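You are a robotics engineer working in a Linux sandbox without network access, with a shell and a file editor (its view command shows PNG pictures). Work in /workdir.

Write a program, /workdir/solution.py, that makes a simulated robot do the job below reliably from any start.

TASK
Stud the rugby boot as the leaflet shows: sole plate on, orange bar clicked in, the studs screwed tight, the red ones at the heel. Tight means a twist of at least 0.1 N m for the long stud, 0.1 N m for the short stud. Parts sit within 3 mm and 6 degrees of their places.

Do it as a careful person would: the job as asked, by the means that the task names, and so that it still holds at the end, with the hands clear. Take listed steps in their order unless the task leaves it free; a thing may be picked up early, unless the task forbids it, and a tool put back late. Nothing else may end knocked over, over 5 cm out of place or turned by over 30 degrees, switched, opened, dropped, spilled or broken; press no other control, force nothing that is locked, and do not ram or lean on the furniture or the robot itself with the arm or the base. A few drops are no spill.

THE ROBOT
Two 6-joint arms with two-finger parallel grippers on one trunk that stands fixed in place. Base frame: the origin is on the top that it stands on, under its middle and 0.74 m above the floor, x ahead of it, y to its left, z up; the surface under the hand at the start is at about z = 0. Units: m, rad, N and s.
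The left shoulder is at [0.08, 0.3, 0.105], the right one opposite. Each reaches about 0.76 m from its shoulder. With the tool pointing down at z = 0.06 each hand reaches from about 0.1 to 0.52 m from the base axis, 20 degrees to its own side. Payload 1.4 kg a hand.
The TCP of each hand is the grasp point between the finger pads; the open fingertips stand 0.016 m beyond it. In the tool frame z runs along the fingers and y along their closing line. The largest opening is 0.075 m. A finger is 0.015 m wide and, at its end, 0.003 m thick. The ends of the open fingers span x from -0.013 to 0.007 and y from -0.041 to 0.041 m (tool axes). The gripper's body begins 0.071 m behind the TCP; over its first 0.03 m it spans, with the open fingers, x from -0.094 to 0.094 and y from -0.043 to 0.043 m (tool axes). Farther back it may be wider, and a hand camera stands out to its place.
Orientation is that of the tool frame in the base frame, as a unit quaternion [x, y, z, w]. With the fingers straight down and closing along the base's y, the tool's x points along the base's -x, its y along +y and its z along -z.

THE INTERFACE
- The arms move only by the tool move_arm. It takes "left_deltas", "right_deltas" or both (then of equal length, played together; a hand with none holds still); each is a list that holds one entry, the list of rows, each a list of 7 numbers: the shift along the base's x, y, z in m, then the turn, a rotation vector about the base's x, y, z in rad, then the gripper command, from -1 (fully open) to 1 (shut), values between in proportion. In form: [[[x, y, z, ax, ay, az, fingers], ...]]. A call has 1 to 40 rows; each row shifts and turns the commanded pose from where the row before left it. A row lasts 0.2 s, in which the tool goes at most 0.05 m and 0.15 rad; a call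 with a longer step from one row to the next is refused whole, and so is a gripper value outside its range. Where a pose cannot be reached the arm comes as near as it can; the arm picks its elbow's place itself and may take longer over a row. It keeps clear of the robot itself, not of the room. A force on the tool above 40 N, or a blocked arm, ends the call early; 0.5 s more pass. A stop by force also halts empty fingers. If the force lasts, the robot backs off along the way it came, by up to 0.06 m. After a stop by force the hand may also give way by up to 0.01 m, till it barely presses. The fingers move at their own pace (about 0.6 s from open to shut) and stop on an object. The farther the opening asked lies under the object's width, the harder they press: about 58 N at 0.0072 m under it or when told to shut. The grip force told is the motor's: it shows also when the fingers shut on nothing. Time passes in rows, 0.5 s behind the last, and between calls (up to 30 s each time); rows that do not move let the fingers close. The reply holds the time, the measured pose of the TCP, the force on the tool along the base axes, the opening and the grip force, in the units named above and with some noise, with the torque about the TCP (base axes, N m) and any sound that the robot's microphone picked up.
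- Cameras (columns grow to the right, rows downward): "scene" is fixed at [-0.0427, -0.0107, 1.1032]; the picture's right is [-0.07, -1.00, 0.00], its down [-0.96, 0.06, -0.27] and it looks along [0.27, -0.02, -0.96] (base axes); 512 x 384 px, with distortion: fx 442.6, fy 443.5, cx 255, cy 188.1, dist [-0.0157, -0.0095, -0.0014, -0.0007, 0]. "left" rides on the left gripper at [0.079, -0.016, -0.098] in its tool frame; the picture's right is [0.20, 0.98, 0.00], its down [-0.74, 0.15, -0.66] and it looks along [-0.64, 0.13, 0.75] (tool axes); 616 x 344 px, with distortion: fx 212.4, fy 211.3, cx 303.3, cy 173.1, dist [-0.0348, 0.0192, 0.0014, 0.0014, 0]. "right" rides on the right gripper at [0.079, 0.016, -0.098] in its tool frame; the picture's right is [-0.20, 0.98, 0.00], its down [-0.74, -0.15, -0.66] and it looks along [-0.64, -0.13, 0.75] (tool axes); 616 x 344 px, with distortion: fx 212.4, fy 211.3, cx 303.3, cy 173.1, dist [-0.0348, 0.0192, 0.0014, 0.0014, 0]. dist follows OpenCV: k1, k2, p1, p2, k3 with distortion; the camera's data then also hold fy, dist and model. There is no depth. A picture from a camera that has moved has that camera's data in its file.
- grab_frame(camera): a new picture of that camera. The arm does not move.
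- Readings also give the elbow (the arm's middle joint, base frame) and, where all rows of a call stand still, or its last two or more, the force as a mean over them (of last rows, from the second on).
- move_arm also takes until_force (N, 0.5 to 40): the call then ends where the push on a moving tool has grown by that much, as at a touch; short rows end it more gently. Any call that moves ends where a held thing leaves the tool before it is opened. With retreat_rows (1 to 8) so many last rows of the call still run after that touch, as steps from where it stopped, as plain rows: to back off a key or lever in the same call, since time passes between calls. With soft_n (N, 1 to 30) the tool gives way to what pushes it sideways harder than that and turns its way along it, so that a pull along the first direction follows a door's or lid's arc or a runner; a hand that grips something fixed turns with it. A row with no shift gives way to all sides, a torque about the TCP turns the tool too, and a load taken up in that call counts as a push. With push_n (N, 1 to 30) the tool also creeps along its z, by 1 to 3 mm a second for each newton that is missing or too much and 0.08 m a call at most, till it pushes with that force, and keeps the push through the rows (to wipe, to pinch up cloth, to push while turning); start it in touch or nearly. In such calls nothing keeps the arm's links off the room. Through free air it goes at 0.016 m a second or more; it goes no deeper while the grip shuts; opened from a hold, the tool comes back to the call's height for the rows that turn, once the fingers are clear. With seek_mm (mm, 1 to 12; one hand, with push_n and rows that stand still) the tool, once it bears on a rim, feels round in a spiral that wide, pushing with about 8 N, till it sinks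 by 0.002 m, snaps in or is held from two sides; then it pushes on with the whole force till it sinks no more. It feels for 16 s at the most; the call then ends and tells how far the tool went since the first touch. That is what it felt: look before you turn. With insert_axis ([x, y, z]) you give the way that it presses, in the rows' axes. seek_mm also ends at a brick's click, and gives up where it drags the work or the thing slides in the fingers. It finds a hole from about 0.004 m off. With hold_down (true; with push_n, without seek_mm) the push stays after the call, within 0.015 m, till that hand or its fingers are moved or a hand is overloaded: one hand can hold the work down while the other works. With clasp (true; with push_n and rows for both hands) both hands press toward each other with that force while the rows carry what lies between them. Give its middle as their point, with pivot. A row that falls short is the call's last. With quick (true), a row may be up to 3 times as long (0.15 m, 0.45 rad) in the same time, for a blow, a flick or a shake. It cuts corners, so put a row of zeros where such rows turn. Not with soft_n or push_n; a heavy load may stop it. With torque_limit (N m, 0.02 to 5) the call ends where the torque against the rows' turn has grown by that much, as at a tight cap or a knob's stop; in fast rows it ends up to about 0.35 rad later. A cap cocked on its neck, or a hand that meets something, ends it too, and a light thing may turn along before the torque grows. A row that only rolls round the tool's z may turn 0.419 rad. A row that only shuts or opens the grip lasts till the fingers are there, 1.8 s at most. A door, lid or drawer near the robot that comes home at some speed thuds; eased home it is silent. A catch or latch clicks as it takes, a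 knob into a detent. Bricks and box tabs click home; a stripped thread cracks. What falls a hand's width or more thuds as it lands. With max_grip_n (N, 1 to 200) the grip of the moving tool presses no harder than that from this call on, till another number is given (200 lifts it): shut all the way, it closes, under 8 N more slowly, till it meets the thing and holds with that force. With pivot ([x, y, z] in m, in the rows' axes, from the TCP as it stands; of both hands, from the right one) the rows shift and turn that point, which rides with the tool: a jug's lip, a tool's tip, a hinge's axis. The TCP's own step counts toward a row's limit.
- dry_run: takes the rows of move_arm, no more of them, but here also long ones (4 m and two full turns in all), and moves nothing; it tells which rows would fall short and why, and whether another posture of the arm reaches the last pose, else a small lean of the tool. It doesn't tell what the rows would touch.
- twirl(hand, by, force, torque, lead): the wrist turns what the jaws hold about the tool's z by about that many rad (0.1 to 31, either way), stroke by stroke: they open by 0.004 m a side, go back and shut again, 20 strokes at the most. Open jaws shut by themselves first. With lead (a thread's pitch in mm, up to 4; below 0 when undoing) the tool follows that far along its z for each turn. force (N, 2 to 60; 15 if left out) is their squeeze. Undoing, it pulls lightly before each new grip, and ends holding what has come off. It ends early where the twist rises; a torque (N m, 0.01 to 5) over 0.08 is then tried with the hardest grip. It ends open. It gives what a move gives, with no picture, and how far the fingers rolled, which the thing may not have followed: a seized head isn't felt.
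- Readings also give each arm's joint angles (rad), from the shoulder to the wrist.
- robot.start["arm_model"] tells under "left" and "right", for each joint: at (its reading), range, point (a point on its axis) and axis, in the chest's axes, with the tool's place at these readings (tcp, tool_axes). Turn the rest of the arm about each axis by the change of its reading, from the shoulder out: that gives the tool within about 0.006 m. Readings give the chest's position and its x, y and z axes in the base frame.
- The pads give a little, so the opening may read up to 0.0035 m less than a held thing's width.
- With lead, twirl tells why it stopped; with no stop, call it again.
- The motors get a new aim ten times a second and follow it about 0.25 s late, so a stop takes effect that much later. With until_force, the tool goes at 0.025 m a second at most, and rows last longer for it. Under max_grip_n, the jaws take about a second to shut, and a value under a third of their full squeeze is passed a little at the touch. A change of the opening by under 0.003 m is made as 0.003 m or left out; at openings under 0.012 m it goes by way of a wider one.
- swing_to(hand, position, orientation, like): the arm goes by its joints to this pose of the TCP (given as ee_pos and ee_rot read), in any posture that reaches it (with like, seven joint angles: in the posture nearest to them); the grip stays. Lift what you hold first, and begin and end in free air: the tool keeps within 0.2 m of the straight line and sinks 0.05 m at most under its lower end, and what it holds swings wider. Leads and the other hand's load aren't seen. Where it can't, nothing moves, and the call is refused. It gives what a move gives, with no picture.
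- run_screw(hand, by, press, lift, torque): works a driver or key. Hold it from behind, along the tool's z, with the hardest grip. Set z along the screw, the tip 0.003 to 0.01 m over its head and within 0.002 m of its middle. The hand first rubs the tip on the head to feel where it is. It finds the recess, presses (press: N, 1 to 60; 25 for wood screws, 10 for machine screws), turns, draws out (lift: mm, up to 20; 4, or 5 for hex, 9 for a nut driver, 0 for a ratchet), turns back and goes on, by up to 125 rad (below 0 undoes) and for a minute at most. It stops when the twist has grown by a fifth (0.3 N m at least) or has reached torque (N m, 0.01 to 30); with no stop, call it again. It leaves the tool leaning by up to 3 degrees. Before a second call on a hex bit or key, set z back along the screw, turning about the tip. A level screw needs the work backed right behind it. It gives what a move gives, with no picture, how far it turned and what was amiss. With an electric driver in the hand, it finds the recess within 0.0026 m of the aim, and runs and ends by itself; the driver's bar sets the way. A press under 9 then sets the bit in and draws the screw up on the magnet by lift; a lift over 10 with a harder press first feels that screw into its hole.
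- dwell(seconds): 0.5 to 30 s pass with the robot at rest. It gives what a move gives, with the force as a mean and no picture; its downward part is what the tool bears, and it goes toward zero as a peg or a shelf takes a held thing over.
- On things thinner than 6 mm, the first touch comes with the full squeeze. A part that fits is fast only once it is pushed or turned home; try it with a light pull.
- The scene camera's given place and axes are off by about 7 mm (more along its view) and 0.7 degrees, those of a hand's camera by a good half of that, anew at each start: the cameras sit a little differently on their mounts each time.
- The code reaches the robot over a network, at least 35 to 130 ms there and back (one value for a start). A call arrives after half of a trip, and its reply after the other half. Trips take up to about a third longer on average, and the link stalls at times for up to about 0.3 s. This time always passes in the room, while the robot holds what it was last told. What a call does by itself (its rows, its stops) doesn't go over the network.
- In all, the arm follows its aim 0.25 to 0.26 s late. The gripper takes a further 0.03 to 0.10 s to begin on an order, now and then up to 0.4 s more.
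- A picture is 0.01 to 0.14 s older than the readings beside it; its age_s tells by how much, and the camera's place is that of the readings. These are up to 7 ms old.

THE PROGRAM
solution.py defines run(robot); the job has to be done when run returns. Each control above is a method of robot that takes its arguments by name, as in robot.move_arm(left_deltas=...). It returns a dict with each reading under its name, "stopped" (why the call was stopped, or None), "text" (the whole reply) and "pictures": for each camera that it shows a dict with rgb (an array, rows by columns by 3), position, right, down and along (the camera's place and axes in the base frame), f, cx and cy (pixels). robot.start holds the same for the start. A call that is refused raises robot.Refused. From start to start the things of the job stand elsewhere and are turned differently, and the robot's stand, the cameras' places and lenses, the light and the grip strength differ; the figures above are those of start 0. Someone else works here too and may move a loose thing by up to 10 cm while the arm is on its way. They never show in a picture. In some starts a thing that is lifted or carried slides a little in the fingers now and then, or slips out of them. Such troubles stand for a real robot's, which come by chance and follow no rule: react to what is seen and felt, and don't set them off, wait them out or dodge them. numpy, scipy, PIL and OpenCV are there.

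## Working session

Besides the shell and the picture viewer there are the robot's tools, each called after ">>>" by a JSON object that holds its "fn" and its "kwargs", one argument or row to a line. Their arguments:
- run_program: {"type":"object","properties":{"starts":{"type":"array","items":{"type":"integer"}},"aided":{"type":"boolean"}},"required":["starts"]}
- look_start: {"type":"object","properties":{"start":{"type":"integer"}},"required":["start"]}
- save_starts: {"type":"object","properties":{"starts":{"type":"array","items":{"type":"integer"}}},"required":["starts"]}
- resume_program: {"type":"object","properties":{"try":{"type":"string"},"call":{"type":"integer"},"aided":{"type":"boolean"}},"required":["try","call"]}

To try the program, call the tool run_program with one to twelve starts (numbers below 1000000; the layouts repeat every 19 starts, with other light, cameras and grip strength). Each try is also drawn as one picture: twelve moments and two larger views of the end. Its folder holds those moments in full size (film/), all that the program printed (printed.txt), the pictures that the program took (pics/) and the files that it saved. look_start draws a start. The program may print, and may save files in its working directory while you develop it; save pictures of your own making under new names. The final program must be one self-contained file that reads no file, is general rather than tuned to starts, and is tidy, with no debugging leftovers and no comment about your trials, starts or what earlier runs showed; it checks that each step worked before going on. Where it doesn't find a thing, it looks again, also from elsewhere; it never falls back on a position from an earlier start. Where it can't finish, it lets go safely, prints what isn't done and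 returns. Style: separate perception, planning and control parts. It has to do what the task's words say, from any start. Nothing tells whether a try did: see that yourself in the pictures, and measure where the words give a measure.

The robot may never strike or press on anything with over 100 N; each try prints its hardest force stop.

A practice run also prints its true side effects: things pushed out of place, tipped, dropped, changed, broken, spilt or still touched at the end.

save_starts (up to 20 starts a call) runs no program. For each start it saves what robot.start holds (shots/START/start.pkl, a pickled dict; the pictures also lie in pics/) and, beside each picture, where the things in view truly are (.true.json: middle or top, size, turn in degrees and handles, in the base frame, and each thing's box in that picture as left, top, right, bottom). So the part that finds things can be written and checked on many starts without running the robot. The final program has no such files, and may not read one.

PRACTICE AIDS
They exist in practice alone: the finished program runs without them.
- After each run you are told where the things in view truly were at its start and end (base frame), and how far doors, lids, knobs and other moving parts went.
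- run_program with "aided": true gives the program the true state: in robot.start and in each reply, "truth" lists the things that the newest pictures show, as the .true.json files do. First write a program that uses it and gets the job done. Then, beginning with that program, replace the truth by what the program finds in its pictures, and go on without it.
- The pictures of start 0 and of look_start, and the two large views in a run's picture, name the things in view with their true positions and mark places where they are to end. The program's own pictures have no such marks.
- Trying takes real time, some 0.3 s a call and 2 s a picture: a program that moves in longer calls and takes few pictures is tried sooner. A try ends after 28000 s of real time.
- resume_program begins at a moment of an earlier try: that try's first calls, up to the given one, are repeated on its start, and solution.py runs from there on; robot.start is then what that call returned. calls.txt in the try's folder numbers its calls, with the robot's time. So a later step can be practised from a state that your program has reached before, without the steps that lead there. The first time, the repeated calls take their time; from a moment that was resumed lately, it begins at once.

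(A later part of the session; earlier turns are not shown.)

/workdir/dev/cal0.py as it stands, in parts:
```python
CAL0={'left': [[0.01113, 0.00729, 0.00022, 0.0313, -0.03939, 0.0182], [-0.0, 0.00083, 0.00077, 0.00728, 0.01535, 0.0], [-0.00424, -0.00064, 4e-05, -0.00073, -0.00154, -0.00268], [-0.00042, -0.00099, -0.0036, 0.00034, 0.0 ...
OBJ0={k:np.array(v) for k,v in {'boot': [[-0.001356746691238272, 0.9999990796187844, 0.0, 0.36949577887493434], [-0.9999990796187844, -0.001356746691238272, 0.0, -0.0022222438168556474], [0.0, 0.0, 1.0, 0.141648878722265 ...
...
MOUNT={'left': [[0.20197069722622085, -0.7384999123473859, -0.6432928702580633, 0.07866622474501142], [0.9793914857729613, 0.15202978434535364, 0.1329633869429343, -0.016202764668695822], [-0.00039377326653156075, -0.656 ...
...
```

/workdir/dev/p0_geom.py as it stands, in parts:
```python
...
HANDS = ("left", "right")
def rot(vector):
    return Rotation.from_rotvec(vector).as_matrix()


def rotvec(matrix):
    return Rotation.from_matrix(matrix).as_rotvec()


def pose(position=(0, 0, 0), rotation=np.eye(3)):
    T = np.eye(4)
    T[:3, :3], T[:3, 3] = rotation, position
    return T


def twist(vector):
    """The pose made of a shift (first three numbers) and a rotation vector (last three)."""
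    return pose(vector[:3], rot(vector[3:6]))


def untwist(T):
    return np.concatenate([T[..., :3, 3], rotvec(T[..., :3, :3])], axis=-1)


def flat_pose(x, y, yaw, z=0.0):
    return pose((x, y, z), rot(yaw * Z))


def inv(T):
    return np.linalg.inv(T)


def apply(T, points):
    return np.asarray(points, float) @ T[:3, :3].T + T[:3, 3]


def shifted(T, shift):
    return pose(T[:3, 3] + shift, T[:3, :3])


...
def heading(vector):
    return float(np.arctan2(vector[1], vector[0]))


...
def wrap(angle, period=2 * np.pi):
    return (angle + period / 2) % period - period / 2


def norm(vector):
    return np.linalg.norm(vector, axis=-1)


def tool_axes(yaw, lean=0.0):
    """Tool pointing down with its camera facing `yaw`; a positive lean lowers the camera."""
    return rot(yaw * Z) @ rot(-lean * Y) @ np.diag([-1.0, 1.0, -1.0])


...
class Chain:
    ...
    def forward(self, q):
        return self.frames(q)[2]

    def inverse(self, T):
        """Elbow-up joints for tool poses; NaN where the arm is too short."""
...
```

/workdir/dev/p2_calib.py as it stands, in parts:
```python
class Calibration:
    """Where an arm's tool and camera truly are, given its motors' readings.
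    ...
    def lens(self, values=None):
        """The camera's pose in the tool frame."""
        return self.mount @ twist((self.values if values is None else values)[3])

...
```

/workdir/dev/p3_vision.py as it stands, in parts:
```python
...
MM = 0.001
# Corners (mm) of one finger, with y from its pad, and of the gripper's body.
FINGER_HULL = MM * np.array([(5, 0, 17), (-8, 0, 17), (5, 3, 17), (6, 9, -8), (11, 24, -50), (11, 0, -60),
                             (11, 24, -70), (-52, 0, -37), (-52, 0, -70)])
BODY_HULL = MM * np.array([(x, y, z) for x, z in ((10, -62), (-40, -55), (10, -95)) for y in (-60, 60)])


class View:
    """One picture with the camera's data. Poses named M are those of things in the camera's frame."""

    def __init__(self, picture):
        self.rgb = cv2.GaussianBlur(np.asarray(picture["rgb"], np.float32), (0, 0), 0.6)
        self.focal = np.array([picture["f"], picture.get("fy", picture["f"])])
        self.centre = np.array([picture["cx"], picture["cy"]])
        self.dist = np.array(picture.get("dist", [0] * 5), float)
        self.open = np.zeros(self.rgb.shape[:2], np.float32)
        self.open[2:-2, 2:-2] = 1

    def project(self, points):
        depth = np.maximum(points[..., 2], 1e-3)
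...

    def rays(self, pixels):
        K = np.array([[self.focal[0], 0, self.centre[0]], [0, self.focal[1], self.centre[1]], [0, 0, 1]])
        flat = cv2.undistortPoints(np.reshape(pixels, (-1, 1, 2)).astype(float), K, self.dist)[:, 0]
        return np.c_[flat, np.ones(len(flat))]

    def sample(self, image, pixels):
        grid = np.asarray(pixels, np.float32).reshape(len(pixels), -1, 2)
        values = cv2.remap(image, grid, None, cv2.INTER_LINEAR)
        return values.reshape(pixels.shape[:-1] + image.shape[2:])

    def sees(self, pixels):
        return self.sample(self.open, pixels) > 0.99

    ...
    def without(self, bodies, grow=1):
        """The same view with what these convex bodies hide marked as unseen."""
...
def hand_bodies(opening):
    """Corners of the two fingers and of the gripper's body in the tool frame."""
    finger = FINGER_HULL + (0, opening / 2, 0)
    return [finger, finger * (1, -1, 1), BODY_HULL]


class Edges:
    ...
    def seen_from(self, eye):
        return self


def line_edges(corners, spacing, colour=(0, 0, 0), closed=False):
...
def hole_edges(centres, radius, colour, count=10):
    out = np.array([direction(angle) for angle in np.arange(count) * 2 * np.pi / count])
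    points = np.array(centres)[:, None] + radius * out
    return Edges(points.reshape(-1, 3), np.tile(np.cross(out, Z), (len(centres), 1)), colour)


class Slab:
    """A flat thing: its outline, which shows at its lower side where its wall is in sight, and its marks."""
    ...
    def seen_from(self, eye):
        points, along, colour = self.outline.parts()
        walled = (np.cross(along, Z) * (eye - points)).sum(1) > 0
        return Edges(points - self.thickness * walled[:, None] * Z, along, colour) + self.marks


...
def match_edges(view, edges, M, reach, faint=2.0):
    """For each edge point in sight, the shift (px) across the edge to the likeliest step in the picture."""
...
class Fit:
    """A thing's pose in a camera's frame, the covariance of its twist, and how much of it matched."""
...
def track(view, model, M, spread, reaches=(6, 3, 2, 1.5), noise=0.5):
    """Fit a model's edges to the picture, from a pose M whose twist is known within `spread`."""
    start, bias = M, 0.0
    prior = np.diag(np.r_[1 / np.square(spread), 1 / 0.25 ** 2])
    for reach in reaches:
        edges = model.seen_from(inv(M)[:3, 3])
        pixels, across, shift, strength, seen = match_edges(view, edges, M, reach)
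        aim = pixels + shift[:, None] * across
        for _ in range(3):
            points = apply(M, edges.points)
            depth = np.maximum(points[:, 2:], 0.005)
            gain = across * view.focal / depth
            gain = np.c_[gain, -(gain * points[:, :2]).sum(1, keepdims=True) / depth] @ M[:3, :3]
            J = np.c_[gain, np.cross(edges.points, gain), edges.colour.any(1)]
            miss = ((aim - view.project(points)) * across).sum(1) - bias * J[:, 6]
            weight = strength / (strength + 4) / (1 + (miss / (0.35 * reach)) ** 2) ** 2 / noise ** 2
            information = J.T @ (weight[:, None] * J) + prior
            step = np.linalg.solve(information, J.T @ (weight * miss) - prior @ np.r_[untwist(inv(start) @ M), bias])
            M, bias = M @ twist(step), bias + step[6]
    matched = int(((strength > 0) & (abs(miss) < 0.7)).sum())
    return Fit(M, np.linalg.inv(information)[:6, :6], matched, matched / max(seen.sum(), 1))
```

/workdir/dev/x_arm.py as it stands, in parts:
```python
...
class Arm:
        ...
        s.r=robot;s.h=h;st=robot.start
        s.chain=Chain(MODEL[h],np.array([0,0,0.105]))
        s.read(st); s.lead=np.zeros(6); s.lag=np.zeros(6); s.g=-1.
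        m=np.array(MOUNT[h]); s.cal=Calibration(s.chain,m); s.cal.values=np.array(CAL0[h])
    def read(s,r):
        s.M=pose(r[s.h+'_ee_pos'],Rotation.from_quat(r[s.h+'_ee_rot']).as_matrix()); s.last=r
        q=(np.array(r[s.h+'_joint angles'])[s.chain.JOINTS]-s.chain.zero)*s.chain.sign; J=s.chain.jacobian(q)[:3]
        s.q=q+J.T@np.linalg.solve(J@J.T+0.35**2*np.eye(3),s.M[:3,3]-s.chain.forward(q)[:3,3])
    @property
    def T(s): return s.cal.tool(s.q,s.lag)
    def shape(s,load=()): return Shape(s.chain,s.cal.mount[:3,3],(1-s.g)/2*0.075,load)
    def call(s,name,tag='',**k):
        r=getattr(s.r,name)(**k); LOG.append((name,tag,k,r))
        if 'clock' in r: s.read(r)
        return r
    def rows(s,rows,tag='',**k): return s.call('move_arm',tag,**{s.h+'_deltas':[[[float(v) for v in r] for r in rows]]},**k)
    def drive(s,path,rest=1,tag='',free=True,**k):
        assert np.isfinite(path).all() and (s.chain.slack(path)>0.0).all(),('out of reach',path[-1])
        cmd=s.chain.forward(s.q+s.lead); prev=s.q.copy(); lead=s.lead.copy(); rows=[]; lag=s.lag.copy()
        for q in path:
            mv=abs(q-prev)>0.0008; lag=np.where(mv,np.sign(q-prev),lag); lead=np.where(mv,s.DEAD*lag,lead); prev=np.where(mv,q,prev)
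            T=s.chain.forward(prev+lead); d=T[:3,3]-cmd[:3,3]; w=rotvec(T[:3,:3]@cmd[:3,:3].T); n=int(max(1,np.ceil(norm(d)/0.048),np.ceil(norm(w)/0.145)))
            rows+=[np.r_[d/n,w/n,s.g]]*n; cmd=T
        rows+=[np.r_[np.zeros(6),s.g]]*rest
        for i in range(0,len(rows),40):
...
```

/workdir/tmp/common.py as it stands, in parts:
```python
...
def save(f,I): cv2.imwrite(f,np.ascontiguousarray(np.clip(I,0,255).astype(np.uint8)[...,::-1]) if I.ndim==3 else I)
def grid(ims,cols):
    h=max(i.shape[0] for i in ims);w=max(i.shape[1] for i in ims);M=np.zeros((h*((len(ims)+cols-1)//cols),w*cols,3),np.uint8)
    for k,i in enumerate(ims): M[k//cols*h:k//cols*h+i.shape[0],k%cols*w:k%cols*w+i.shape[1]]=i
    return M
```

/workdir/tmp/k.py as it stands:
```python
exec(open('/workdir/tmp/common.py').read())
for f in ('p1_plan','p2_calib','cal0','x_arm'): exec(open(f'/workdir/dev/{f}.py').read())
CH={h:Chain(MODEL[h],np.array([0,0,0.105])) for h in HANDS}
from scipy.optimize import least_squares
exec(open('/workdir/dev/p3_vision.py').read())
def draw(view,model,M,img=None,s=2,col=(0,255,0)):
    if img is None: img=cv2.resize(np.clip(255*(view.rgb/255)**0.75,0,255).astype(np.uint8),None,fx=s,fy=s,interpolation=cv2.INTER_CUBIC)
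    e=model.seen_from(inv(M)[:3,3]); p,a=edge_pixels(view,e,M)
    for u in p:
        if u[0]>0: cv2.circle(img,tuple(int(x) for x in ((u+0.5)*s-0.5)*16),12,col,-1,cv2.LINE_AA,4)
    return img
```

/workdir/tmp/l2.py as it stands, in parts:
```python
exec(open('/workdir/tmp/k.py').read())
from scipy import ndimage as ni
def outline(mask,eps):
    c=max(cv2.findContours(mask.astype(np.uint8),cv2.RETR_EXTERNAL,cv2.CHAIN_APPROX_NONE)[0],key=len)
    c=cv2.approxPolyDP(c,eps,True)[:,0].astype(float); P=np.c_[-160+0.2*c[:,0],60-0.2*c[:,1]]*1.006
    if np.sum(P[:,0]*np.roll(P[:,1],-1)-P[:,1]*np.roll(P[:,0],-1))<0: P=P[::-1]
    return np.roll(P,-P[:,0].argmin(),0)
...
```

```bash
cd /workdir && python - <<'E'
s=open('/workdir/dev/p3_vision.py').read()
a=s.index("    start, bias = M, 0.0")
s=s[:a]+'''    start, prior = M, np.diag(1 / np.square(spread))
    for reach in reaches:
        edges = model.seen_from(inv(M)[:3, 3])
        pixels, across, shift, strength, seen = match_edges(view, edges, M, reach)
        aim = pixels + shift[:, None] * across
        for _ in range(3):
            points = apply(M, edges.points)
            depth = np.maximum(points[:, 2:], 0.005)
            gain = across * view.focal / depth
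            gain = np.c_[gain, -(gain * points[:, :2]).sum(1, keepdims=True) / depth] @ M[:3, :3]
            J = np.c_[gain, np.cross(edges.points, gain)]
            miss = ((aim - view.project(points)) * across).sum(1)
            weight = strength / (strength + 4) / (1 + (miss / (0.4 * reach)) ** 2) ** 2 / noise ** 2
            cover = np.linalg.inv(J.T @ (weight[:, None] * J) + prior)
            M = M @ twist(cover @ (J.T @ (weight * miss) - prior @ untwist(inv(start) @ M)))
    matched = int(((strength > 0) & (abs(miss) < 0.7)).sum())
    return Fit(M, cover, matched, matched / max(seen.sum(), 1))


def search(views, kind, count):
    """The likeliest poses of a thing that stands on the table, from the contrast across its outline."""
    edges, cell = kind.model.outline, kind.cell
    edges = edges[np.linspace(0, len(edges.points) - 1, 44).astype(int)]
    left = 0.9 * cell * np.cross(Z, edges.along)
    pairs = apply(kind.rest, np.stack([edges.points + left, edges.points - left], axis=1))
    heights, level = np.unique(pairs[..., 2].round(2 if np.ptp(pairs[..., 2]) > 0.01 else 3), return_inverse=True)
    rim = int(norm(pairs[..., :2]).max() / cell) + 2
    xs, ys = (np.arange(low - rim * cell, high + rim * cell, cell) for low, high in WORK_AREA)
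    yaws = np.arange(0, 2 * np.pi, np.radians(5))
    score = np.zeros((len(yaws), len(xs) - 2 * rim, len(ys) - 2 * rim), np.float32)
    for view in views:
        shade = np.log(np.maximum(view.rgb @ edges.colour[0].astype(np.float32), 0) + 10) / 0.3
        shade[view.open == 0] = np.nan
        maps = []
        for height in heights:
            pixels = view.pixels(np.stack(np.meshgrid(xs, ys, [height], indexing="ij"), axis=-1)[:, :, 0])
            maps.append(np.where(view.sees(pixels), view.sample(shade, pixels), np.float32(np.nan)))
        for sheet, yaw in zip(score, yaws):
            corners = rim + np.round((pairs @ rot(yaw * Z).T)[..., :2] / cell).astype(int)
            for levels, pair in zip(level.reshape(-1, 2), corners):
                bright, dark = (maps[k][i:i + len(sheet), j:j + sheet.shape[1]] for k, (i, j) in zip(levels, pair))
                sheet += cv2.patchNaNs(np.clip(bright - dark, -1, 1), 0)
    found = []
    for _ in range(count):
        k, i, j = np.unravel_index(score.argmax(), score.shape)
        found.append(flat_pose(xs[i + rim], ys[j + rim], yaws[k]) @ kind.rest)
        score[abs(wrap(yaws - yaws[k])) < 0.5, max(i - 5, 0):i + 6, max(j - 5, 0):j + 6] = -np.inf
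    return found
'''
s=s.replace('''class View:
    """One picture with the camera's data. Poses named M are those of things in the camera's frame."""

    def __init__(self, picture):
''','''WORK_AREA = ((-0.1, 0.9), (-0.7, 0.7))


class View:
    """A hand camera's picture and the arm's state. Poses named M are those of things in the camera's frame."""

    def __init__(self, picture, calibration=None, q=None, lag=None):
        self.calibration, self.q, self.lag = calibration, q, lag
''')
s=s.replace('''    def rays(self''','''    @property
    def camera(self):
        return self.calibration.camera(self.q, self.lag)

    def pixels(self, points):
        """Where points of the base frame lie in the picture."""
        return self.project(apply(inv(self.camera), points))

    def rays(self''')
s=s.replace("np.array([(x, y, z) for x, z in ((10, -62), (-40, -55), (10, -95)) for y in (-60, 60)])","np.array([(x, y, z) for x, z in ((12, -63), (-40, -60), (12, -95)) for y in (-58, 58)])")
s=s.replace("[(5, 0, 17), (-8, 0, 17), (5, 3, 17), (6, 9, -8), (11, 24, -50), (11, 0, -60),\n                             (11, 24, -70), (-52, 0, -37), (-52, 0, -70)]","[(5, 0, 16.8), (-7.3, 0, 11.8), (7, 2.5, 15.5), (10, 20, -50), (11, 0, -60),\n                             (11, 21, -70), (-52, 0, -46), (-52, 0, -70)]")
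open('/workdir/dev/p3_vision.py','w').write(s)
E
cat > dev/p4_parts.py <<'E'

# ======================================================================================
# Perception: what the things look like
# ======================================================================================

WHITE, WARM = (0, 0, 1), (1, 0, -1)
# Plate and boot share a frame: x toward the toe, z = 0 at the top of the seated plate and of the inserts.
#OUTLINES
PLATE_THICKNESS = 0.005
HOLDER_HALF = MM * np.array([80, 55])
HOLDER_TOP = 0.015
HOLDER_HOLES = MM * np.array([(x, y, 0) for x in (-52, 0, 52) for y in (-27, 27)])
LEAFLET_SIZE = (0.42, 0.297)
LEAFLET_LEAN = np.radians(27)


def rectangle(low, high):
    return np.array([low, (high[0], low[1]), high, (low[0], high[1])], float)


@dataclass
class Kind:
    """A kind of flat thing: its edges, its pose over its place on the table, and how surely it has that pose."""
    model: Slab
    rest: np.ndarray
    spread: tuple
    cell: float


KINDS = {
    "plate": Kind(Slab(line_edges(PLATE_OUTLINE, 0.007, WHITE, True), PLATE_THICKNESS,
                       hole_edges(HOLES, 0.006, WHITE)
                       + line_edges(rectangle(SLOT[:2] - SLOT_HALF, SLOT[:2] + SLOT_HALF)[::-1], 0.006, WHITE, True)),
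                  pose((0, 0, 0.017)), (1, 1, 0.0005, 0.004, 0.003, 3), 0.006),
    "boot": Kind(Slab(line_edges(INSOLE_OUTLINE, 0.006, WARM, True).moved(pose(-INSOLE_DEPTH * Z)), 0,
                      hole_edges(HOLES, 0.003, WARM, 8)),
                 pose((0, 0, 0.143)), (1, 1, 0.003, 0.002, 0.002, 3), 0.006),
    "holder": Kind(Slab(line_edges(rectangle(-HOLDER_HALF, HOLDER_HALF), 0.008, WARM, True), HOLDER_TOP,
                        hole_edges(HOLDER_HOLES, 0.003, WARM, 6)),
                   pose((0, 0, HOLDER_TOP)), (1, 1, 0.0005, 0.002, 0.002, 3), 0.007),
    "leaflet": Kind(Slab(line_edges(rectangle((-LEAFLET_SIZE[0] / 2, 0), (LEAFLET_SIZE[0] / 2, LEAFLET_SIZE[1])),
                                    0.015, WHITE, True), 0, line_edges([(0, 0), (1, 0)], 1)[:0]),
                    pose((0, 0, 0), rot((np.pi / 2 - LEAFLET_LEAN) * X)), (1, 1, 1, 0.03, 3, 3), 0.015),
}
FINGER_LINES = MM * np.array([[(2.6, 0, 15.8), (-7.3, 0, 11.8), (-40.2, 0, -31.4)],
                              [(9.2, 16.7, -41.5), (8.1, 6.6, -14.3), (7.05, 2.4, 14.0)]])


def finger_edges(opening):
    lines = FINGER_LINES + (0, opening / 2, 0)
    edges = [line_edges(line, 0.003, (1, 0, -0.7)) for line in (*lines[:, ::-1], *(lines * (1, -1, 1)))]
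    return sum(edges[1:], edges[0])
E
cat > dev/p5_map.py <<'E'

# ======================================================================================
# Perception: the map, which calibrates the arms as it grows
# ======================================================================================


class Thing:
    """Something in one place; once it has moved, a new Thing stands for it."""

    def __init__(self, name, T, spread, rest=None):
        self.name, self.T, self.spread = name, T, np.array(spread, float)
        self.rest = T if rest is None else rest


class Sighting:
    """A fit as a measurement. Without a thing it is one of the fingers, and tells how the camera is mounted."""

    SLOP = np.array([0.0002] * 3 + [0.0012] * 3)          # what the calibration leaves open of a camera's pose

    def __init__(self, view, fit, thing=None):
        self.calibration, self.q, self.lag, self.thing = view.calibration, view.q, view.lag, thing
        self.back = inv(fit.M)
        R, lever = self.back[:3, :3], np.cross(self.back[:3, 3], self.back[:3, :3].T).T
        slop = np.block([[R, lever], [0 * R, R]]) * self.SLOP * (thing is not None)
        self.whiten = np.linalg.inv(np.linalg.cholesky(fit.cover + slop @ slop.T))


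class Map:
    def __init__(self, calibrations):
        self.calibrations, self.sightings = list(calibrations), []

    def add(self, view, fit, thing=None):
        self.sightings.append(Sighting(view, fit, thing))

    def adjust(self, rounds=2):
        """Move the things and calibrate the arms so that all sightings agree (robust Gauss-Newton)."""
        things = list(dict.fromkeys(s.thing for s in self.sightings if s.thing is not None))
        size, first = Calibration.SPREAD.size, Calibration.SPREAD.size * len(self.calibrations)
        for _ in range(rounds):
            spread = np.concatenate([Calibration.SPREAD.ravel()] * len(self.calibrations) + [t.spread for t in things])
            off = np.concatenate([(c.values - c.USUAL).ravel() for c in self.calibrations]
                                 + [untwist(inv(t.rest) @ t.T) for t in things])
            normal, pull = np.diag(spread ** -2), off / spread ** 2
            for k, calibration in enumerate(self.calibrations):
                own = [s for s in self.sightings if s.calibration is calibration]
                for sighting, miss, J in zip(own, *self.linearise(calibration, own)):
                    columns = np.arange(k * size, (k + 1) * size)
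                    if sighting.thing is not None:
                        columns = np.r_[columns, first + 6 * things.index(sighting.thing) + np.arange(6)]
                    J, weight = J[:, :len(columns)], 1 / (1 + miss @ miss / 30)
                    normal[np.ix_(columns, columns)] += weight * J.T @ J
                    pull[columns] += weight * J.T @ miss
                    sighting.misfit = norm(miss)
            step = -np.linalg.solve(normal, pull)
            for calibration, change in zip(self.calibrations, step[:first].reshape(-1, *Calibration.SPREAD.shape)):
                calibration.values = calibration.values + change
            for thing, change in zip(things, step[first:].reshape(-1, 6)):
                thing.T = thing.T @ twist(change)

    @staticmethod
    def linearise(calibration, sightings, tiny=1e-6):
        """The sightings' whitened misfits, and their slopes by the arm's values and by each thing's twist."""
        if not sightings:
            return [], []
        q, lag, back, whiten = (np.array([getattr(s, name) for s in sightings]) for name in ("q", "lag", "back", "whiten"))
        fixed = np.array([s.thing is not None for s in sightings])[:, None, None]
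        places = np.array([np.eye(4) if s.thing is None else s.thing.T for s in sightings])

        def misfit(values, nudge=np.eye(4)):
            camera = np.where(fixed, calibration.camera(q, lag, values), calibration.lens(values))
            return (whiten @ untwist(back @ inv(camera) @ places @ nudge)[..., None])[..., 0]

        values = calibration.values
        miss = misfit(values)
        moved = [misfit(values + change.reshape(values.shape)) for change in tiny * np.eye(values.size)]
        moved += [misfit(values, twist(change)) for change in tiny * np.eye(6)]
        return miss, (np.stack(moved, axis=-1) - miss[..., None]) / tiny
E
cat > tmp/outl.txt <<'E'
PLATE_OUTLINE = MM * np.array([(-143.7, 2.4), (-143.5, -5.4), (-136.4, -20.7), (-129.4, -26.8), (-119.1, -31.6), (-103.8, -34.2), (-85.1, -33.8), (-73.6, -31.2), (-45.3, -22.9), (-35.0, -22.9), (-21.1, -27.6), (6.4, -42.1), (26.4, -49.1), (41.0, -51.7), (65.4, -52.7), (76.1, -52.3), (92.4, -49.1), (110.1, -43.9), (125.8, -36.0), (133.4, -28.6), (140.0, -14.5), (140.0, -4.4), (132.8, 9.7), (124.9, 17.9), (116.5, 24.1), (100.6, 32.6), (80.5, 40.4), (65.8, 43.5), (42.7, 45.9), (28.4, 45.1), (14.5, 41.4), (6.6, 38.4), (-19.9, 24.3), (-34.6, 20.5), (-46.7, 21.7), (-70.2, 30.0), (-84.7, 33.6), (-98.6, 34.4), (-113.1, 33.0), (-120.5, 31.2), (-129.2, 27.0), (-135.4, 21.7)])
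INSOLE_OUTLINE = MM * np.array([(-127.2, 0.2), (-123.3, -7.6), (-114.7, -13.5), (-93.4, -16.3), (-41.0, -17.5), (-10.1, -22.1), (20,-28.5),(45,-33),(72.0, -33.6), (90,-30.5), (110.5, -23.5), (119.1, -17.3), (123.3, -9.7), (120.3, -3.2), (114.3, 3.4), (107.8, 8.5), (78.3, 22.1), (57.5, 26.6), (35,27.5),(12.7, 24.9), (-6.8, 20.1), (-26.2, 17.3), (-48.5, 16.5), (-63.4, 17.3), (-91.5, 17.5), (-115.5, 14.1), (-123.1, 8.8)])
INSOLE_DEPTH = 0.0045
HOLES = MM * np.array([(-106.6, 21.3, 0), (-106.6, -21.3, 0), (35.2, 27.2, 0), (35.2, -32.4, 0), (94.6, 18.1, 0), (94.6, -31.5, 0)])
SLOT, SLOT_HALF = MM * np.array([-38.4, -1, 0]), MM * np.array([30.5, 7.3])
E
python - <<'E'
s=open('/workdir/dev/p4_parts.py').read().replace('#OUTLINES\n',open('/workdir/tmp/outl.txt').read()); open('/workdir/dev/p4_parts.py','w').write(s)
s=open('/workdir/tmp/k.py').read().replace("exec(open('/workdir/dev/p3_vision.py').read())","for f in ('p3_vision','p4_parts','p5_map'): exec(open(f'/workdir/dev/{f}.py').read())"); open('/workdir/tmp/k.py','w').write(s)
E
cat > tmp/l3.py <<'E'
exec(open('/workdir/tmp/k.py').read())
import time
L=pickle.load(open('runs/005_start0/log.pkl','rb'))
cal={h:Calibration(CH[h],np.array(MOUNT[h])) for h in HANDS}
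for h in HANDS: cal[h].values=np.array(CAL0[h])
V=[];prev={};lag={h:np.zeros(6) for h in HANDS}
for n,tag,k,r in L:
    if 'clock' in r:
        last=r
        for h in HANDS:
            ch=CH[h]; q=(np.array(r[h+'_joint angles'])[ch.JOINTS]-ch.zero)*ch.sign
            if h in prev: lag[h]=np.clip(lag[h]+(q-prev[h])/0.003,-1,1)
            prev[h]=q
    if n=='grab_frame' and k['camera']!='scene':
        h=k['camera']; v=View(r['pictures'][h],cal[h],prev[h],lag[h]); v.h=h; v.op=last[h+'_opening']
        V.append(v.without([apply(inv(cal[h].lens()),b) for b in hand_bodies(v.op)],2))
print(len(V),{v.op for v in V})
if __name__=='__main__':
  for name in KINDS:
    t=time.time(); c=search(V[1:60:12],KINDS[name],2); print(name,time.time()-t,[(T[:3,3].round(3),round(np.degrees(heading(T[:,0])))) for T in c])
    ims=[]
    for v in V[1:60:12]:
        f=track(v,KINDS[name].model,inv(v.camera)@c[0],[0.01]*3+[0.05]*3); T=v.camera@f.M; print('   ',f.matched,round(f.share,2),T[:3,3],rotvec(T[:3,:3]@c[0][:3,:3].T)); 
        ims.append(draw(v,KINDS[name].model,f.M,s=1))
    save(f'tmp/k_{name}.png',grid(ims,3))
E
python tmp/l3.py
```

```text
88 {0.0}
plate 0.6469738483428955 [(array([0.512, 0.338, 0.017]), -10), (array([ 0.392, -0.088,  0.017]), -90)]
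    0 0.0 [0.512 0.338 0.017] [ 0.  0. -0.]
    0 0.0 [0.512 0.338 0.017] [ 0.  0. -0.]
    168 0.95 [0.5111 0.3373 0.0181] [ 0.0013 -0.0038  0.0083]
    155 0.95 [0.5114 0.3378 0.0174] [ 0.0001 -0.0029  0.0099]
    0 0.0 [0.512 0.338 0.017] [-0. -0. -0.]
boot 0.6252541542053223 [(array([ 0.368, -0.004,  0.143]), -90), (array([ 0.368, -0.04 ,  0.143]), -90)]
    111 0.88 [ 0.3694 -0.003   0.1435] [-0.006   0.0083 -0.0021]
    84 0.88 [ 0.3702 -0.0031  0.1418] [-0.0075  0.0104 -0.005 ]
    0 0.0 [ 0.368 -0.004  0.143] [ 0.  0. -0.]
    0 0.0 [ 0.368 -0.004  0.143] [-0.  0. -0.]
    67 0.82 [ 0.3692 -0.0026  0.1446] [-0.0035  0.0313 -0.0035]
holder 0.4773237705230713 [(array([ 0.509, -0.161,  0.015]), -100), (array([0.502, 0.042, 0.015]), -90)]
    45 0.43 [ 0.5166 -0.1658  0.0133] [-0.0121  0.0292  0.0259]
    42 0.4 [ 0.514  -0.1621  0.0175] [0.0223 0.0058 0.0204]
    0 0.0 [ 0.509 -0.161  0.015] [ 0. -0. -0.]
    0 0.0 [ 0.509 -0.161  0.015] [-0.  0. -0.]
    40 0.41 [ 0.5074 -0.1626  0.0235] [ 0.0203 -0.0094 -0.0237]
leaflet 0.3230443000793457 [(array([ 0.53, -0.04,  0.  ]), -105), (array([ 0.56, -0.04,  0.  ]), 0)]
    42 1.0 [ 0.5224 -0.0469  0.0069] [0.0115 0.0182 0.015 ]
    44 1.0 [ 0.5208 -0.0416  0.0084] [0.0126 0.0537 0.0067]
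    0 0.0 [ 0.53 -0.04  0.  ] [ 0. -0. -0.]
    0 0.0 [ 0.53 -0.04  0.  ] [ 0.  0. -0.]
    38 0.95 [ 0.5231 -0.0451  0.0065] [0.0079 0.0403 0.0052]
```

```bash
cd /workdir && cat > tmp/l4.py <<'E'
__name__='x'; exec(open('/workdir/tmp/l3.py').read())
W={'plate':OBJ0['plate'],'boot':shifted(OBJ0['boot'],0.0014*Z),'holder':OBJ0['holder'],'leaflet':flat_pose(0.522,-0.045,np.radians(-104),0.005)@KINDS['leaflet'].rest}
def refine(name,outline,z0,thick,holes,rad,slot,col,nh):
    for it in range(4):
        n=len(outline)
        def build(outline,z0,holes,rad,slot):
            marks=hole_edges(holes,rad,col,nh)
            if slot is not None: marks=marks+line_edges(rectangle(slot[:2]-slot[2:],slot[:2]+slot[2:])[::-1],0.006,col,True)
            return Slab(line_edges(outline,0.003,col,True).moved(pose(z0*Z)),thick,marks)
        m=build(outline,z0,holes,rad,slot); rows=[];rhs=[];info=[]
        # point -> parameter weights
        P=m.outline.points[:,:2]; Wt=np.zeros((len(P),n))
        for i,p in enumerate(P):
            for a in range(n):
                b=(a+1)%n; d=outline[b]-outline[a]; t=(p-outline[a])@d/(d@d)
                if 0<t<1 and norm(outline[a]+t*d-p)<1e-9: Wt[i,a]=1-t;Wt[i,b]=t
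        npar=2*n+1+12+1+4; H=np.zeros((npar,npar));g=np.zeros(npar); rms=[]
        for v in V:
            M=inv(v.camera)@W[name]
            if M[2,3]>0.42: continue
            f=track(v,m,M,[0.003]*3+[0.01]*3)
            if f.matched<110 or f.share<0.6: continue
            M=f.M; e=m.seen_from(inv(M)[:3,3]); px,ac,sh,st,seen=match_edges(v,e,M,2.5)
            G=np.stack([((v.project(apply(M,e.points+1e-5*a))-px)*ac).sum(1)/1e-5 for a in np.eye(3)],1)
            Jp=np.c_[G,np.cross(e.points,G)]; Js=np.zeros((len(px),npar)); k=len(P)
            Js[:k,0:2*n:2]=Wt*G[:k,:1];Js[:k,1:2*n:2]=Wt*G[:k,1:2];Js[:k,2*n]=G[:k,2]*(thick==0)
            for j in range(6):
                r=slice(k+nh*j,k+nh*j+nh); Js[r,2*n+1+2*j:2*n+3+2*j]=G[r,:2]; Js[r,2*n+13]=((e.points[r]-holes[j])/rad*G[r]).sum(1)
            if slot is not None:
                r=slice(k+6*nh,None); Js[r,-4:-2]=G[r,:2]; Js[r,-2:]=G[r,:2]*np.sign(e.points[r,:2]-slot[:2])
            w=(st>0)/(1+(sh/0.8)**2)**2; rms.append(np.median(abs(sh[st>0])))
            A=Jp.T@(w[:,None]*Jp)+1e-3*np.eye(6); Bm=Js.T@(w[:,None]*Jp)
            H+=Js.T@(w[:,None]*Js)-Bm@np.linalg.solve(A,Bm.T); g+=Js.T@(w*sh)-Bm@np.linalg.solve(A,Jp.T@(w*sh))
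        reg=np.r_[np.full(2*n,0.3/0.001**2),0.1/0.001**2,np.full(12,(20 if name=='plate' else 1e5)/0.001**2),np.full(5,0.3/0.001**2)]
        d=np.linalg.solve(H+np.diag(reg),g); outline=outline+d[:2*n].reshape(-1,2); z0+=d[2*n]; holes=holes+np.c_[d[2*n+1:2*n+13].reshape(6,2),np.zeros(6)]; rad+=d[2*n+13]
        if slot is not None: slot=slot+d[-4:]
        print(name,len(rms),np.mean(rms).round(3),z0,rad,slot)
    print([tuple(p) for p in (outline*1000).round(1).tolist()]); print((holes*1000).round(2).tolist()); return holes
h=refine('plate',PLATE_OUTLINE,0,0.005,HOLES,0.006,np.r_[SLOT[:2],SLOT_HALF],WHITE,12)
refine('boot',INSOLE_OUTLINE,-0.0045,0,h,0.003,None,WARM,8)
E
python tmp/l4.py
```

```text
88 {0.0}
plate 26 0.147 0.0 0.005914884898652433 [-0.0385 -0.0011  0.0304  0.0073]
plate 26 0.12 0.0 0.00589905963468831 [-0.0386 -0.0011  0.0304  0.0073]
plate 26 0.117 0.0 0.005894406441070367 [-0.0386 -0.0011  0.0304  0.0073]
plate 26 0.119 0.0 0.005893480599757313 [-0.0386 -0.0011  0.0304  0.0073]
[(-143.3, 5.3), (-143.4, -5.4), (-136.7, -20.3), (-129.3, -26.6), (-119.7, -31.4), (-102.1, -34.3), (-86.5, -33.8), (-74.6, -31.3), (-46.0, -22.9), (-34.9, -22.7), (-21.3, -27.1), (7.6, -42.4), (26.1, -48.9), (39.7, -51.6), (65.2, -52.8), (76.9, -52.3), (92.4, -49.0), (110.3, -43.9), (124.8, -36.7), (134.2, -27.4), (139.9, -15.7), (139.9, -4.2), (133.6, 8.5), (125.1, 17.7), (115.8, 24.6), (101.2, 32.4), (79.6, 40.8), (66.1, 43.6), (42.1, 46.1), (29.2, 45.2), (15.6, 41.8), (6.5, 38.2), (-20.5, 23.8), (-34.1, 20.3), (-46.6, 21.5), (-72.4, 30.7), (-84.8, 33.7), (-97.6, 34.7), (-112.0, 33.1), (-120.7, 31.0), (-129.1, 26.8), (-136.5, 20.6)]
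[[-106.6, 21.44, 0.0], [-106.57, -21.43, 0.0], [35.2, 27.34, 0.0], [35.12, -32.53, 0.0], [94.69, 18.21, 0.0], [94.59, -31.67, 0.0]]
boot 46 0.195 -0.0045191111890827106 0.002670853584555399 None
boot 47 0.124 -0.004527901987838707 0.0026244800155995115 None
boot 47 0.114 -0.004529491636504338 0.002611219910033177 None
boot 47 0.112 -0.004532825798485088 0.002606741006055412 None
[(-126.6, 0.0), (-122.7, -8.5), (-114.9, -13.2), (-95.9, -16.4), (-38.7, -17.8), (-9.6, -22.6), (20.5, -29.3), (43.1, -33.2), (72.0, -34.0), (93.2, -29.9), (110.5, -23.8), (119.2, -17.5), (123.3, -10.2), (120.0, -3.6), (114.3, 2.8), (105.0, 9.7), (76.4, 22.3), (59.8, 25.5), (35.5, 27.8), (13.2, 24.0), (-8.2, 19.0), (-27.1, 16.4), (-45.7, 15.9), (-63.8, 16.6), (-92.3, 17.0), (-114.5, 13.6), (-122.7, 8.8)]
[[-106.6, 21.44, 0.0], [-106.57, -21.43, 0.0], [35.2, 27.34, 0.0], [35.12, -32.53, 0.0], [94.69, 18.21, 0.0], [94.59, -31.67, 0.0]]
```

```bash
cd /workdir && python - <<'E'
import textwrap,re
def fmt(name,pts):
    body=", ".join("(%g,~%g)"%p for p in pts)
    return name+" = MM * np.array([\n"+textwrap.fill(body,116,initial_indent="    ",subsequent_indent="    ").replace("~"," ")+"])\n"
P=[(-143.3, 5.3), (-143.4, -5.4), (-136.7, -20.3), (-129.3, -26.6), (-119.7, -31.4), (-102.1, -34.3), (-86.5, -33.8), (-74.6, -31.3), (-46.0, -22.9), (-34.9, -22.7), (-21.3, -27.1), (7.6, -42.4), (26.1, -48.9), (39.7, -51.6), (65.2, -52.8), (76.9, -52.3), (92.4, -49.0), (110.3, -43.9), (124.8, -36.7), (134.2, -27.4), (139.9, -15.7), (139.9, -4.2), (133.6, 8.5), (125.1, 17.7), (115.8, 24.6), (101.2, 32.4), (79.6, 40.8), (66.1, 43.6), (42.1, 46.1), (29.2, 45.2), (15.6, 41.8), (6.5, 38.2), (-20.5, 23.8), (-34.1, 20.3), (-46.6, 21.5), (-72.4, 30.7), (-84.8, 33.7), (-97.6, 34.7), (-112.0, 33.1), (-120.7, 31.0), (-129.1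, 26.8), (-136.5, 20.6)]
I=[(-126.6, 0.0), (-122.7, -8.5), (-114.9, -13.2), (-95.9, -16.4), (-38.7, -17.8), (-9.6, -22.6), (20.5, -29.3), (43.1, -33.2), (72.0, -34.0), (93.2, -29.9), (110.5, -23.8), (119.2, -17.5), (123.3, -10.2), (120.0, -3.6), (114.3, 2.8), (105.0, 9.7), (76.4, 22.3), (59.8, 25.5), (35.5, 27.8), (13.2, 24.0), (-8.2, 19.0), (-27.1, 16.4), (-45.7, 15.9), (-63.8, 16.6), (-92.3, 17.0), (-114.5, 13.6), (-122.7, 8.8)]
new=fmt("PLATE_OUTLINE",P)+fmt("INSOLE_OUTLINE",I)+'''INSOLE_DEPTH = 0.0045
HOLES = MM * np.array([(-106.6, 21.4, 0), (-106.6, -21.4, 0), (35.2, 27.3, 0), (35.2, -32.5, 0),
                       (94.6, 18.2, 0), (94.6, -31.7, 0)])
SLOT, SLOT_HALF = MM * np.array([-38.6, -1.1, 0]), MM * np.array([30.4, 7.3])
'''
s=open('/workdir/dev/p4_parts.py').read(); s=s.replace(open('/workdir/tmp/outl.txt').read(),new).replace("hole_edges(HOLES, 0.006","hole_edges(HOLES, 0.0059").replace("hole_edges(HOLES, 0.003,","hole_edges(HOLES, 0.0026,")
open('/workdir/dev/p4_parts.py','w').write(s)
E
cat > dev/x12.py <<'E'
def run(robot):
    st=robot.start; A={h:Arm(robot,h) for h in HANDS}; out=[]
    cmd={h:A[h].chain.forward(A[h].q) for h in HANDS}
    def go(paths,tag,rest=0):
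        rows={}
        for h in HANDS:
            R=[]
            for q in paths[h]:
                T=A[h].chain.forward(q); R.append([float(x) for x in np.r_[T[:3,3]-cmd[h][:3,3],rotvec(T[:3,:3]@cmd[h][:3,:3].T),-1]]); cmd[h]=T
            rows[h+'_deltas']=[R+[[0]*6+[-1]]*rest]
        r=robot.move_arm(**rows)
        for h in HANDS: A[h].read(r)
        out.append((tag,{h:(paths[h][-1],A[h].q) for h in HANDS},r['clock']))
    q0={'left':A['left'].chain.inverse(pose((0.42,0.42,0.2),tool_axes(0.3,0.4))),'right':A['right'].chain.inverse(pose((0.42,-0.42,0.2),tool_axes(-0.6,1.1)))}
    go({h:A[h].q+(q0[h]-A[h].q)*np.linspace(0,1,15)[1:,None] for h in HANDS},'go')
    rng=np.random.default_rng(0); D=Arm.DEAD; one=np.ones(6)
    def prof(p,d,s): return {h:[q0[h]+d+s*x for x in p] for h in HANDS}
    for s in (one,-one):
      for name,p in (('fast',[-0.02,-0.04,-0.04,-0.02,0]),('mid',[-0.02,-0.04,-0.04,-0.03,-0.02,-0.01,0]),('slow',[-0.02,-0.04,-0.04,-0.03,-0.02,-0.016,-0.012,-0.008,-0.004,0]),('step',[-0.02,-0.04,-0.04,0])):
        for k in range(5):
            go(prof(p,rng.uniform(-0.004,0.004,6),s),(name,s[0]),1)
        go({h:[out[-1][1][h][0]] for h in HANDS},('rest',s[0]),5)
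    for k in range(6):
        d=rng.uniform(-0.004,0.004,6)
        go(prof([a*D*(-1)**i for i,a in enumerate((2.4,2.1,1.8,1.6,1.4,1.25,1.1,1.0,0.9,0.8)) for _ in range(2)]+[0],d,one),('dither',0))
    for k in range(6):
        d=rng.uniform(-0.004,0.004,6)
        go(prof([a*D*(-1)**i for i,a in enumerate(np.linspace(3.2,1,16))]+[0],d,one),('dither1',0))
    go(prof([-0.02,-0.04],0,one),('ramp',0))
    for k in range(30): go(prof([-0.04+0.002*(k+1)],0,one),('ramp',0))
    pickle.dump(out,open('log.pkl','wb'))
E
./mkx dev/x12.py
```

```text
(no output)
```

>>> {"fn": "run_program", "kwargs": {
  "starts": [0,3,9],
  "aided": true
}}

```text
start 0: the program crashed; ended at 42 s after 20 calls; force stops 0; side effects: none; picture: runs/023_start0/film.png
truly, at the start (base frame, m): sole plate middle [0.509, 0.336, 0.015], turned -9.0 degrees; torsion bar middle [0.256, 0.108, 0.007], turned 61.0 degrees; long stud middle [0.43, -0.173, 0.009], turned 2.0 degrees; long stud middle [0.293, -0.332, 0.022], turned -90.0 degrees; short stud middle [0.152, -0.091, 0.009], turned -133.0 degrees; short stud middle [0.154, -0.168, 0.009], turned -71.0 degrees; short stud middle [0.428, -0.287, 0.009], turned 61.0 degrees; short stud middle [0.482, -0.372, 0.009], turned -43.0 degrees; stud holder middle [0.32, -0.28, 0.008], turned -90.0 degrees; sole plate rest middle [0.51, 0.34, 0.006], turned -9.0 degrees; leaflet middle [0.616, -0.069, 0.133], turned -104.0 degrees
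truly, at the end (base frame, m): sole plate middle [0.509, 0.336, 0.015], turned -9.0 degrees; torsion bar middle [0.256, 0.108, 0.007], turned 61.0 degrees; long stud middle [0.43, -0.173, 0.009], turned 2.0 degrees; long stud middle [0.293, -0.332, 0.022], turned -90.0 degrees; short stud middle [0.152, -0.091, 0.009], turned -133.0 degrees; short stud middle [0.154, -0.168, 0.009], turned -71.0 degrees; short stud middle [0.428, -0.287, 0.009], turned 61.0 degrees; short stud middle [0.482, -0.372, 0.009], turned -43.0 degrees; sole plate rest middle [0.51, 0.34, 0.006], turned -9.0 degrees; stud holder middle [0.32, -0.28, 0.008], turned -90.0 degrees; leaflet middle [0.616, -0.069, 0.133], turned -104.0 degrees
Traceback (most recent call last):
  File "solution.py", line 469, in run
    go(prof(p,rng.uniform(-0.004,0.004,6),s),(name,s[0]),1)
    ~~^^^^^^^^^^^^^^^^^^^^^^^^^^^^^^^^^^^^^^^^^^^^^^^^^^^^^
  File "solution.py", line 459, in go
    r=robot.move_arm(**rows)
Refused: row 4 steps farther than a row can; nothing moved

start 3: the program crashed; ended at 42 s after 20 calls; force stops 0; side effects: none; picture: runs/023_start3/film.png
truly, at the start (base frame, m): sole plate middle [0.325, 0.363, 0.015], turned -4.0 degrees; torsion bar middle [0.275, 0.244, 0.007], turned 114.0 degrees; long stud middle [0.41, -0.227, 0.022], turned -98.0 degrees; long stud middle [0.223, -0.198, 0.009], turned 78.0 degrees; short stud middle [0.117, 0.033, 0.009], turned -153.0 degrees; short stud middle [0.224, -0.136, 0.009], turned -124.0 degrees; short stud middle [0.402, -0.279, 0.02], turned -98.0 degrees; short stud middle [0.394, -0.33, 0.02], turned -98.0 degrees; stud holder middle [0.375, -0.275, 0.008], turned -98.0 degrees; sole plate rest middle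 [0.325, 0.366, 0.006], turned -4.0 degrees; leaflet middle [0.674, 0.044, 0.133], turned -93.0 degrees
truly, at the end (base frame, m): sole plate middle [0.325, 0.363, 0.015], turned -4.0 degrees; long stud middle [0.41, -0.227, 0.022], turned -98.0 degrees; long stud middle [0.223, -0.198, 0.009], turned 78.0 degrees; short stud middle [0.117, 0.033, 0.009], turned -153.0 degrees; short stud middle [0.224, -0.136, 0.009], turned -124.0 degrees; short stud middle [0.402, -0.279, 0.02], turned -98.0 degrees; short stud middle [0.394, -0.33, 0.02], turned -98.0 degrees; sole plate rest middle [0.325, 0.366, 0.006], turned -4.0 degrees; stud holder middle [0.375, -0.275, 0.008], turned -98.0 degrees
Traceback (most recent call last):
  File "solution.py", line 469, in run
    go(prof(p,rng.uniform(-0.004,0.004,6),s),(name,s[0]),1)
    ~~^^^^^^^^^^^^^^^^^^^^^^^^^^^^^^^^^^^^^^^^^^^^^^^^^^^^^
  File "solution.py", line 459, in go
    r=robot.move_arm(**rows)
Refused: row 4 steps farther than a row can; nothing moved

start 9: the program crashed; ended at 43 s after 20 calls; force stops 0; side effects: none; picture: runs/023_start9/film.png
truly, at the start (base frame, m): sole plate middle [0.291, 0.404, 0.015], turned -7.0 degrees; torsion bar middle [0.319, 0.226, 0.007], turned 96.0 degrees; long stud middle [0.541, -0.187, 0.009], turned -54.0 degrees; long stud middle [0.205, -0.254, 0.009], turned 99.0 degrees; short stud middle [0.293, -0.23, 0.02], turned -90.0 degrees; short stud middle [0.347, -0.23, 0.02], turned -90.0 degrees; short stud middle [0.452, -0.301, 0.009], turned 2.0 degrees; stud holder middle [0.32, -0.23, 0.008], turned -90.0 degrees; sole plate rest middle [0.291, 0.407, 0.006], turned -7.0 degrees; leaflet middle [0.728, 0.129, 0.133],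 turned -92.0 degrees
truly, at the end (base frame, m): sole plate middle [0.291, 0.404, 0.015], turned -7.0 degrees; torsion bar middle [0.319, 0.226, 0.007], turned 96.0 degrees; long stud middle [0.541, -0.187, 0.009], turned -54.0 degrees; long stud middle [0.205, -0.254, 0.009], turned 99.0 degrees; short stud middle [0.293, -0.23, 0.02], turned -90.0 degrees; short stud middle [0.347, -0.23, 0.02], turned -90.0 degrees; short stud middle [0.452, -0.301, 0.009], turned 2.0 degrees; sole plate rest middle [0.291, 0.407, 0.006], turned -7.0 degrees; stud holder middle [0.32, -0.23, 0.008], turned -90.0 degrees; leaflet middle [0.728, 0.129, 0.133], turned -92.0 degrees
Traceback (most recent call last):
  File "solution.py", line 469, in run
    go(prof(p,rng.uniform(-0.004,0.004,6),s),(name,s[0]),1)
    ~~^^^^^^^^^^^^^^^^^^^^^^^^^^^^^^^^^^^^^^^^^^^^^^^^^^^^^
  File "solution.py", line 459, in go
    r=robot.move_arm(**rows)
Refused: row 4 steps farther than a row can; nothing moved
```

```bash
cd /workdir && sed -i "s/('step',\[-0.02,-0.04,-0.04,0\])/('step',[-0.02,-0.04,-0.032,0])/; s/np.linspace(3.2,1,16)/np.linspace(1.9,0.9,16)/; s/(2.4,2.1,1.8,1.6,1.4,1.25,1.1,1.0,0.9,0.8)/(1.8,1.7,1.6,1.5,1.4,1.25,1.1,1.0,0.9,0.8)/" dev/x12.py && ./mkx dev/x12.py
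```

```text
(no output)
```

>>> {"fn": "run_program", "kwargs": {
  "starts": [0,9],
  "aided": true
}}

```text
start 0: the program crashed; ended at 101 s after 50 calls; force stops 0; side effects: none; picture: runs/024_start0/film.png
truly, at the start (base frame, m): sole plate middle [0.509, 0.336, 0.015], turned -9.0 degrees; torsion bar middle [0.256, 0.108, 0.007], turned 61.0 degrees; long stud middle [0.43, -0.173, 0.009], turned 2.0 degrees; long stud middle [0.293, -0.332, 0.022], turned -90.0 degrees; short stud middle [0.152, -0.091, 0.009], turned -133.0 degrees; short stud middle [0.154, -0.168, 0.009], turned -71.0 degrees; short stud middle [0.428, -0.287, 0.009], turned 61.0 degrees; short stud middle [0.482, -0.372, 0.009], turned -43.0 degrees; stud holder middle [0.32, -0.28, 0.008], turned -90.0 degrees; sole plate rest middle [0.51, 0.34, 0.006], turned -9.0 degrees; leaflet middle [0.616, -0.069, 0.133], turned -104.0 degrees
truly, at the end (base frame, m): sole plate middle [0.509, 0.336, 0.015], turned -9.0 degrees; torsion bar middle [0.256, 0.108, 0.007], turned 61.0 degrees; long stud middle [0.43, -0.173, 0.009], turned 2.0 degrees; long stud middle [0.293, -0.332, 0.022], turned -90.0 degrees; short stud middle [0.152, -0.091, 0.009], turned -133.0 degrees; short stud middle [0.154, -0.168, 0.009], turned -71.0 degrees; short stud middle [0.428, -0.287, 0.009], turned 61.0 degrees; short stud middle [0.482, -0.372, 0.009], turned -43.0 degrees; sole plate rest middle [0.51, 0.34, 0.006], turned -9.0 degrees; stud holder middle [0.32, -0.28, 0.008], turned -90.0 degrees; leaflet middle [0.616, -0.069, 0.133], turned -104.0 degrees
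Traceback (most recent call last):
  File "solution.py", line 473, in run
    go(prof([a*D*(-1)**i for i,a in enumerate((1.8,1.7,1.6,1.5,1.4,1.25,1.1,1.0,0.9,0.8)) for _ in range(2)]+[0],d,one),('dither',0))
    ~~^^^^^^^^^^^^^^^^^^^^^^^^^^^^^^^^^^^^^^^^^^^^^^^^^^^^^^^^^^^^^^^^^^^^^^^^^^^^^^^^^^^^^^^^^^^^^^^^^^^^^^^^^^^^^^^^^^^^^^^^^^^^^^^
  File "solution.py", line 459, in go
    r=robot.move_arm(**rows)
Refused: row 3 steps farther than a row can; nothing moved

start 9: the program crashed; ended at 101 s after 50 calls; force stops 0; side effects: none; picture: runs/024_start9/film.png
truly, at the start (base frame, m): sole plate middle [0.291, 0.404, 0.015], turned -7.0 degrees; torsion bar middle [0.319, 0.226, 0.007], turned 96.0 degrees; long stud middle [0.541, -0.187, 0.009], turned -54.0 degrees; long stud middle [0.205, -0.254, 0.009], turned 99.0 degrees; short stud middle [0.293, -0.23, 0.02], turned -90.0 degrees; short stud middle [0.347, -0.23, 0.02], turned -90.0 degrees; short stud middle [0.452, -0.301, 0.009], turned 2.0 degrees; stud holder middle [0.32, -0.23, 0.008], turned -90.0 degrees; sole plate rest middle [0.291, 0.407, 0.006], turned -7.0 degrees; leaflet middle [0.728, 0.129, 0.133], turned -92.0 degrees
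truly, at the end (base frame, m): sole plate middle [0.291, 0.404, 0.015], turned -7.0 degrees; torsion bar middle [0.319, 0.226, 0.007], turned 96.0 degrees; long stud middle [0.541, -0.187, 0.009], turned -54.0 degrees; long stud middle [0.205, -0.254, 0.009], turned 99.0 degrees; short stud middle [0.293, -0.23, 0.02], turned -90.0 degrees; short stud middle [0.347, -0.23, 0.02], turned -90.0 degrees; short stud middle [0.452, -0.301, 0.009], turned 2.0 degrees; sole plate rest middle [0.291, 0.407, 0.006], turned -7.0 degrees; stud holder middle [0.32, -0.23, 0.008], turned -90.0 degrees; leaflet middle [0.728, 0.129, 0.133], turned -92.0 degrees
Traceback (most recent call last):
  File "solution.py", line 473, in run
    go(prof([a*D*(-1)**i for i,a in enumerate((1.8,1.7,1.6,1.5,1.4,1.25,1.1,1.0,0.9,0.8)) for _ in range(2)]+[0],d,one),('dither',0))
    ~~^^^^^^^^^^^^^^^^^^^^^^^^^^^^^^^^^^^^^^^^^^^^^^^^^^^^^^^^^^^^^^^^^^^^^^^^^^^^^^^^^^^^^^^^^^^^^^^^^^^^^^^^^^^^^^^^^^^^^^^^^^^^^^^
  File "solution.py", line 459, in go
    r=robot.move_arm(**rows)
Refused: row 3 steps farther than a row can; nothing moved
```

```bash
cd /workdir && cat > tmp/s6.py <<'E'
import pickle,numpy as np
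np.set_printoptions(precision=1,suppress=True,linewidth=170,floatmode='fixed')
for run in ('024_start0','024_start9'):
    o=pickle.load(open(f'runs/{run}/log.pkl','rb'))
    for h in ('left','right'):
        print(run,h)
        for tag in dict.fromkeys(t for t,_,_ in o):
            e=np.array([(d[h][1]-d[h][0])*1000 for t,d,_ in o if t==tag])
            if tag[0]=='ramp':
                if run[-1]=='0' and h=='right': print(e.T.round(0).astype(int))
            elif tag!='go': print('  %-16s'%str(tag[0]+str(int(tag[1]))),e.mean(0),e.std(0))
E
python tmp/s6.py
```

```text
Traceback (most recent call last):
  File "/workdir/tmp/s6.py", line 4, in <module>
    o=pickle.load(open(f'runs/{run}/log.pkl','rb'))
                  ~~~~^^^^^^^^^^^^^^^^^^^^^^^^^^^^
FileNotFoundError: [Errno 2] No such file or directory: 'runs/024_start0/log.pkl'
```

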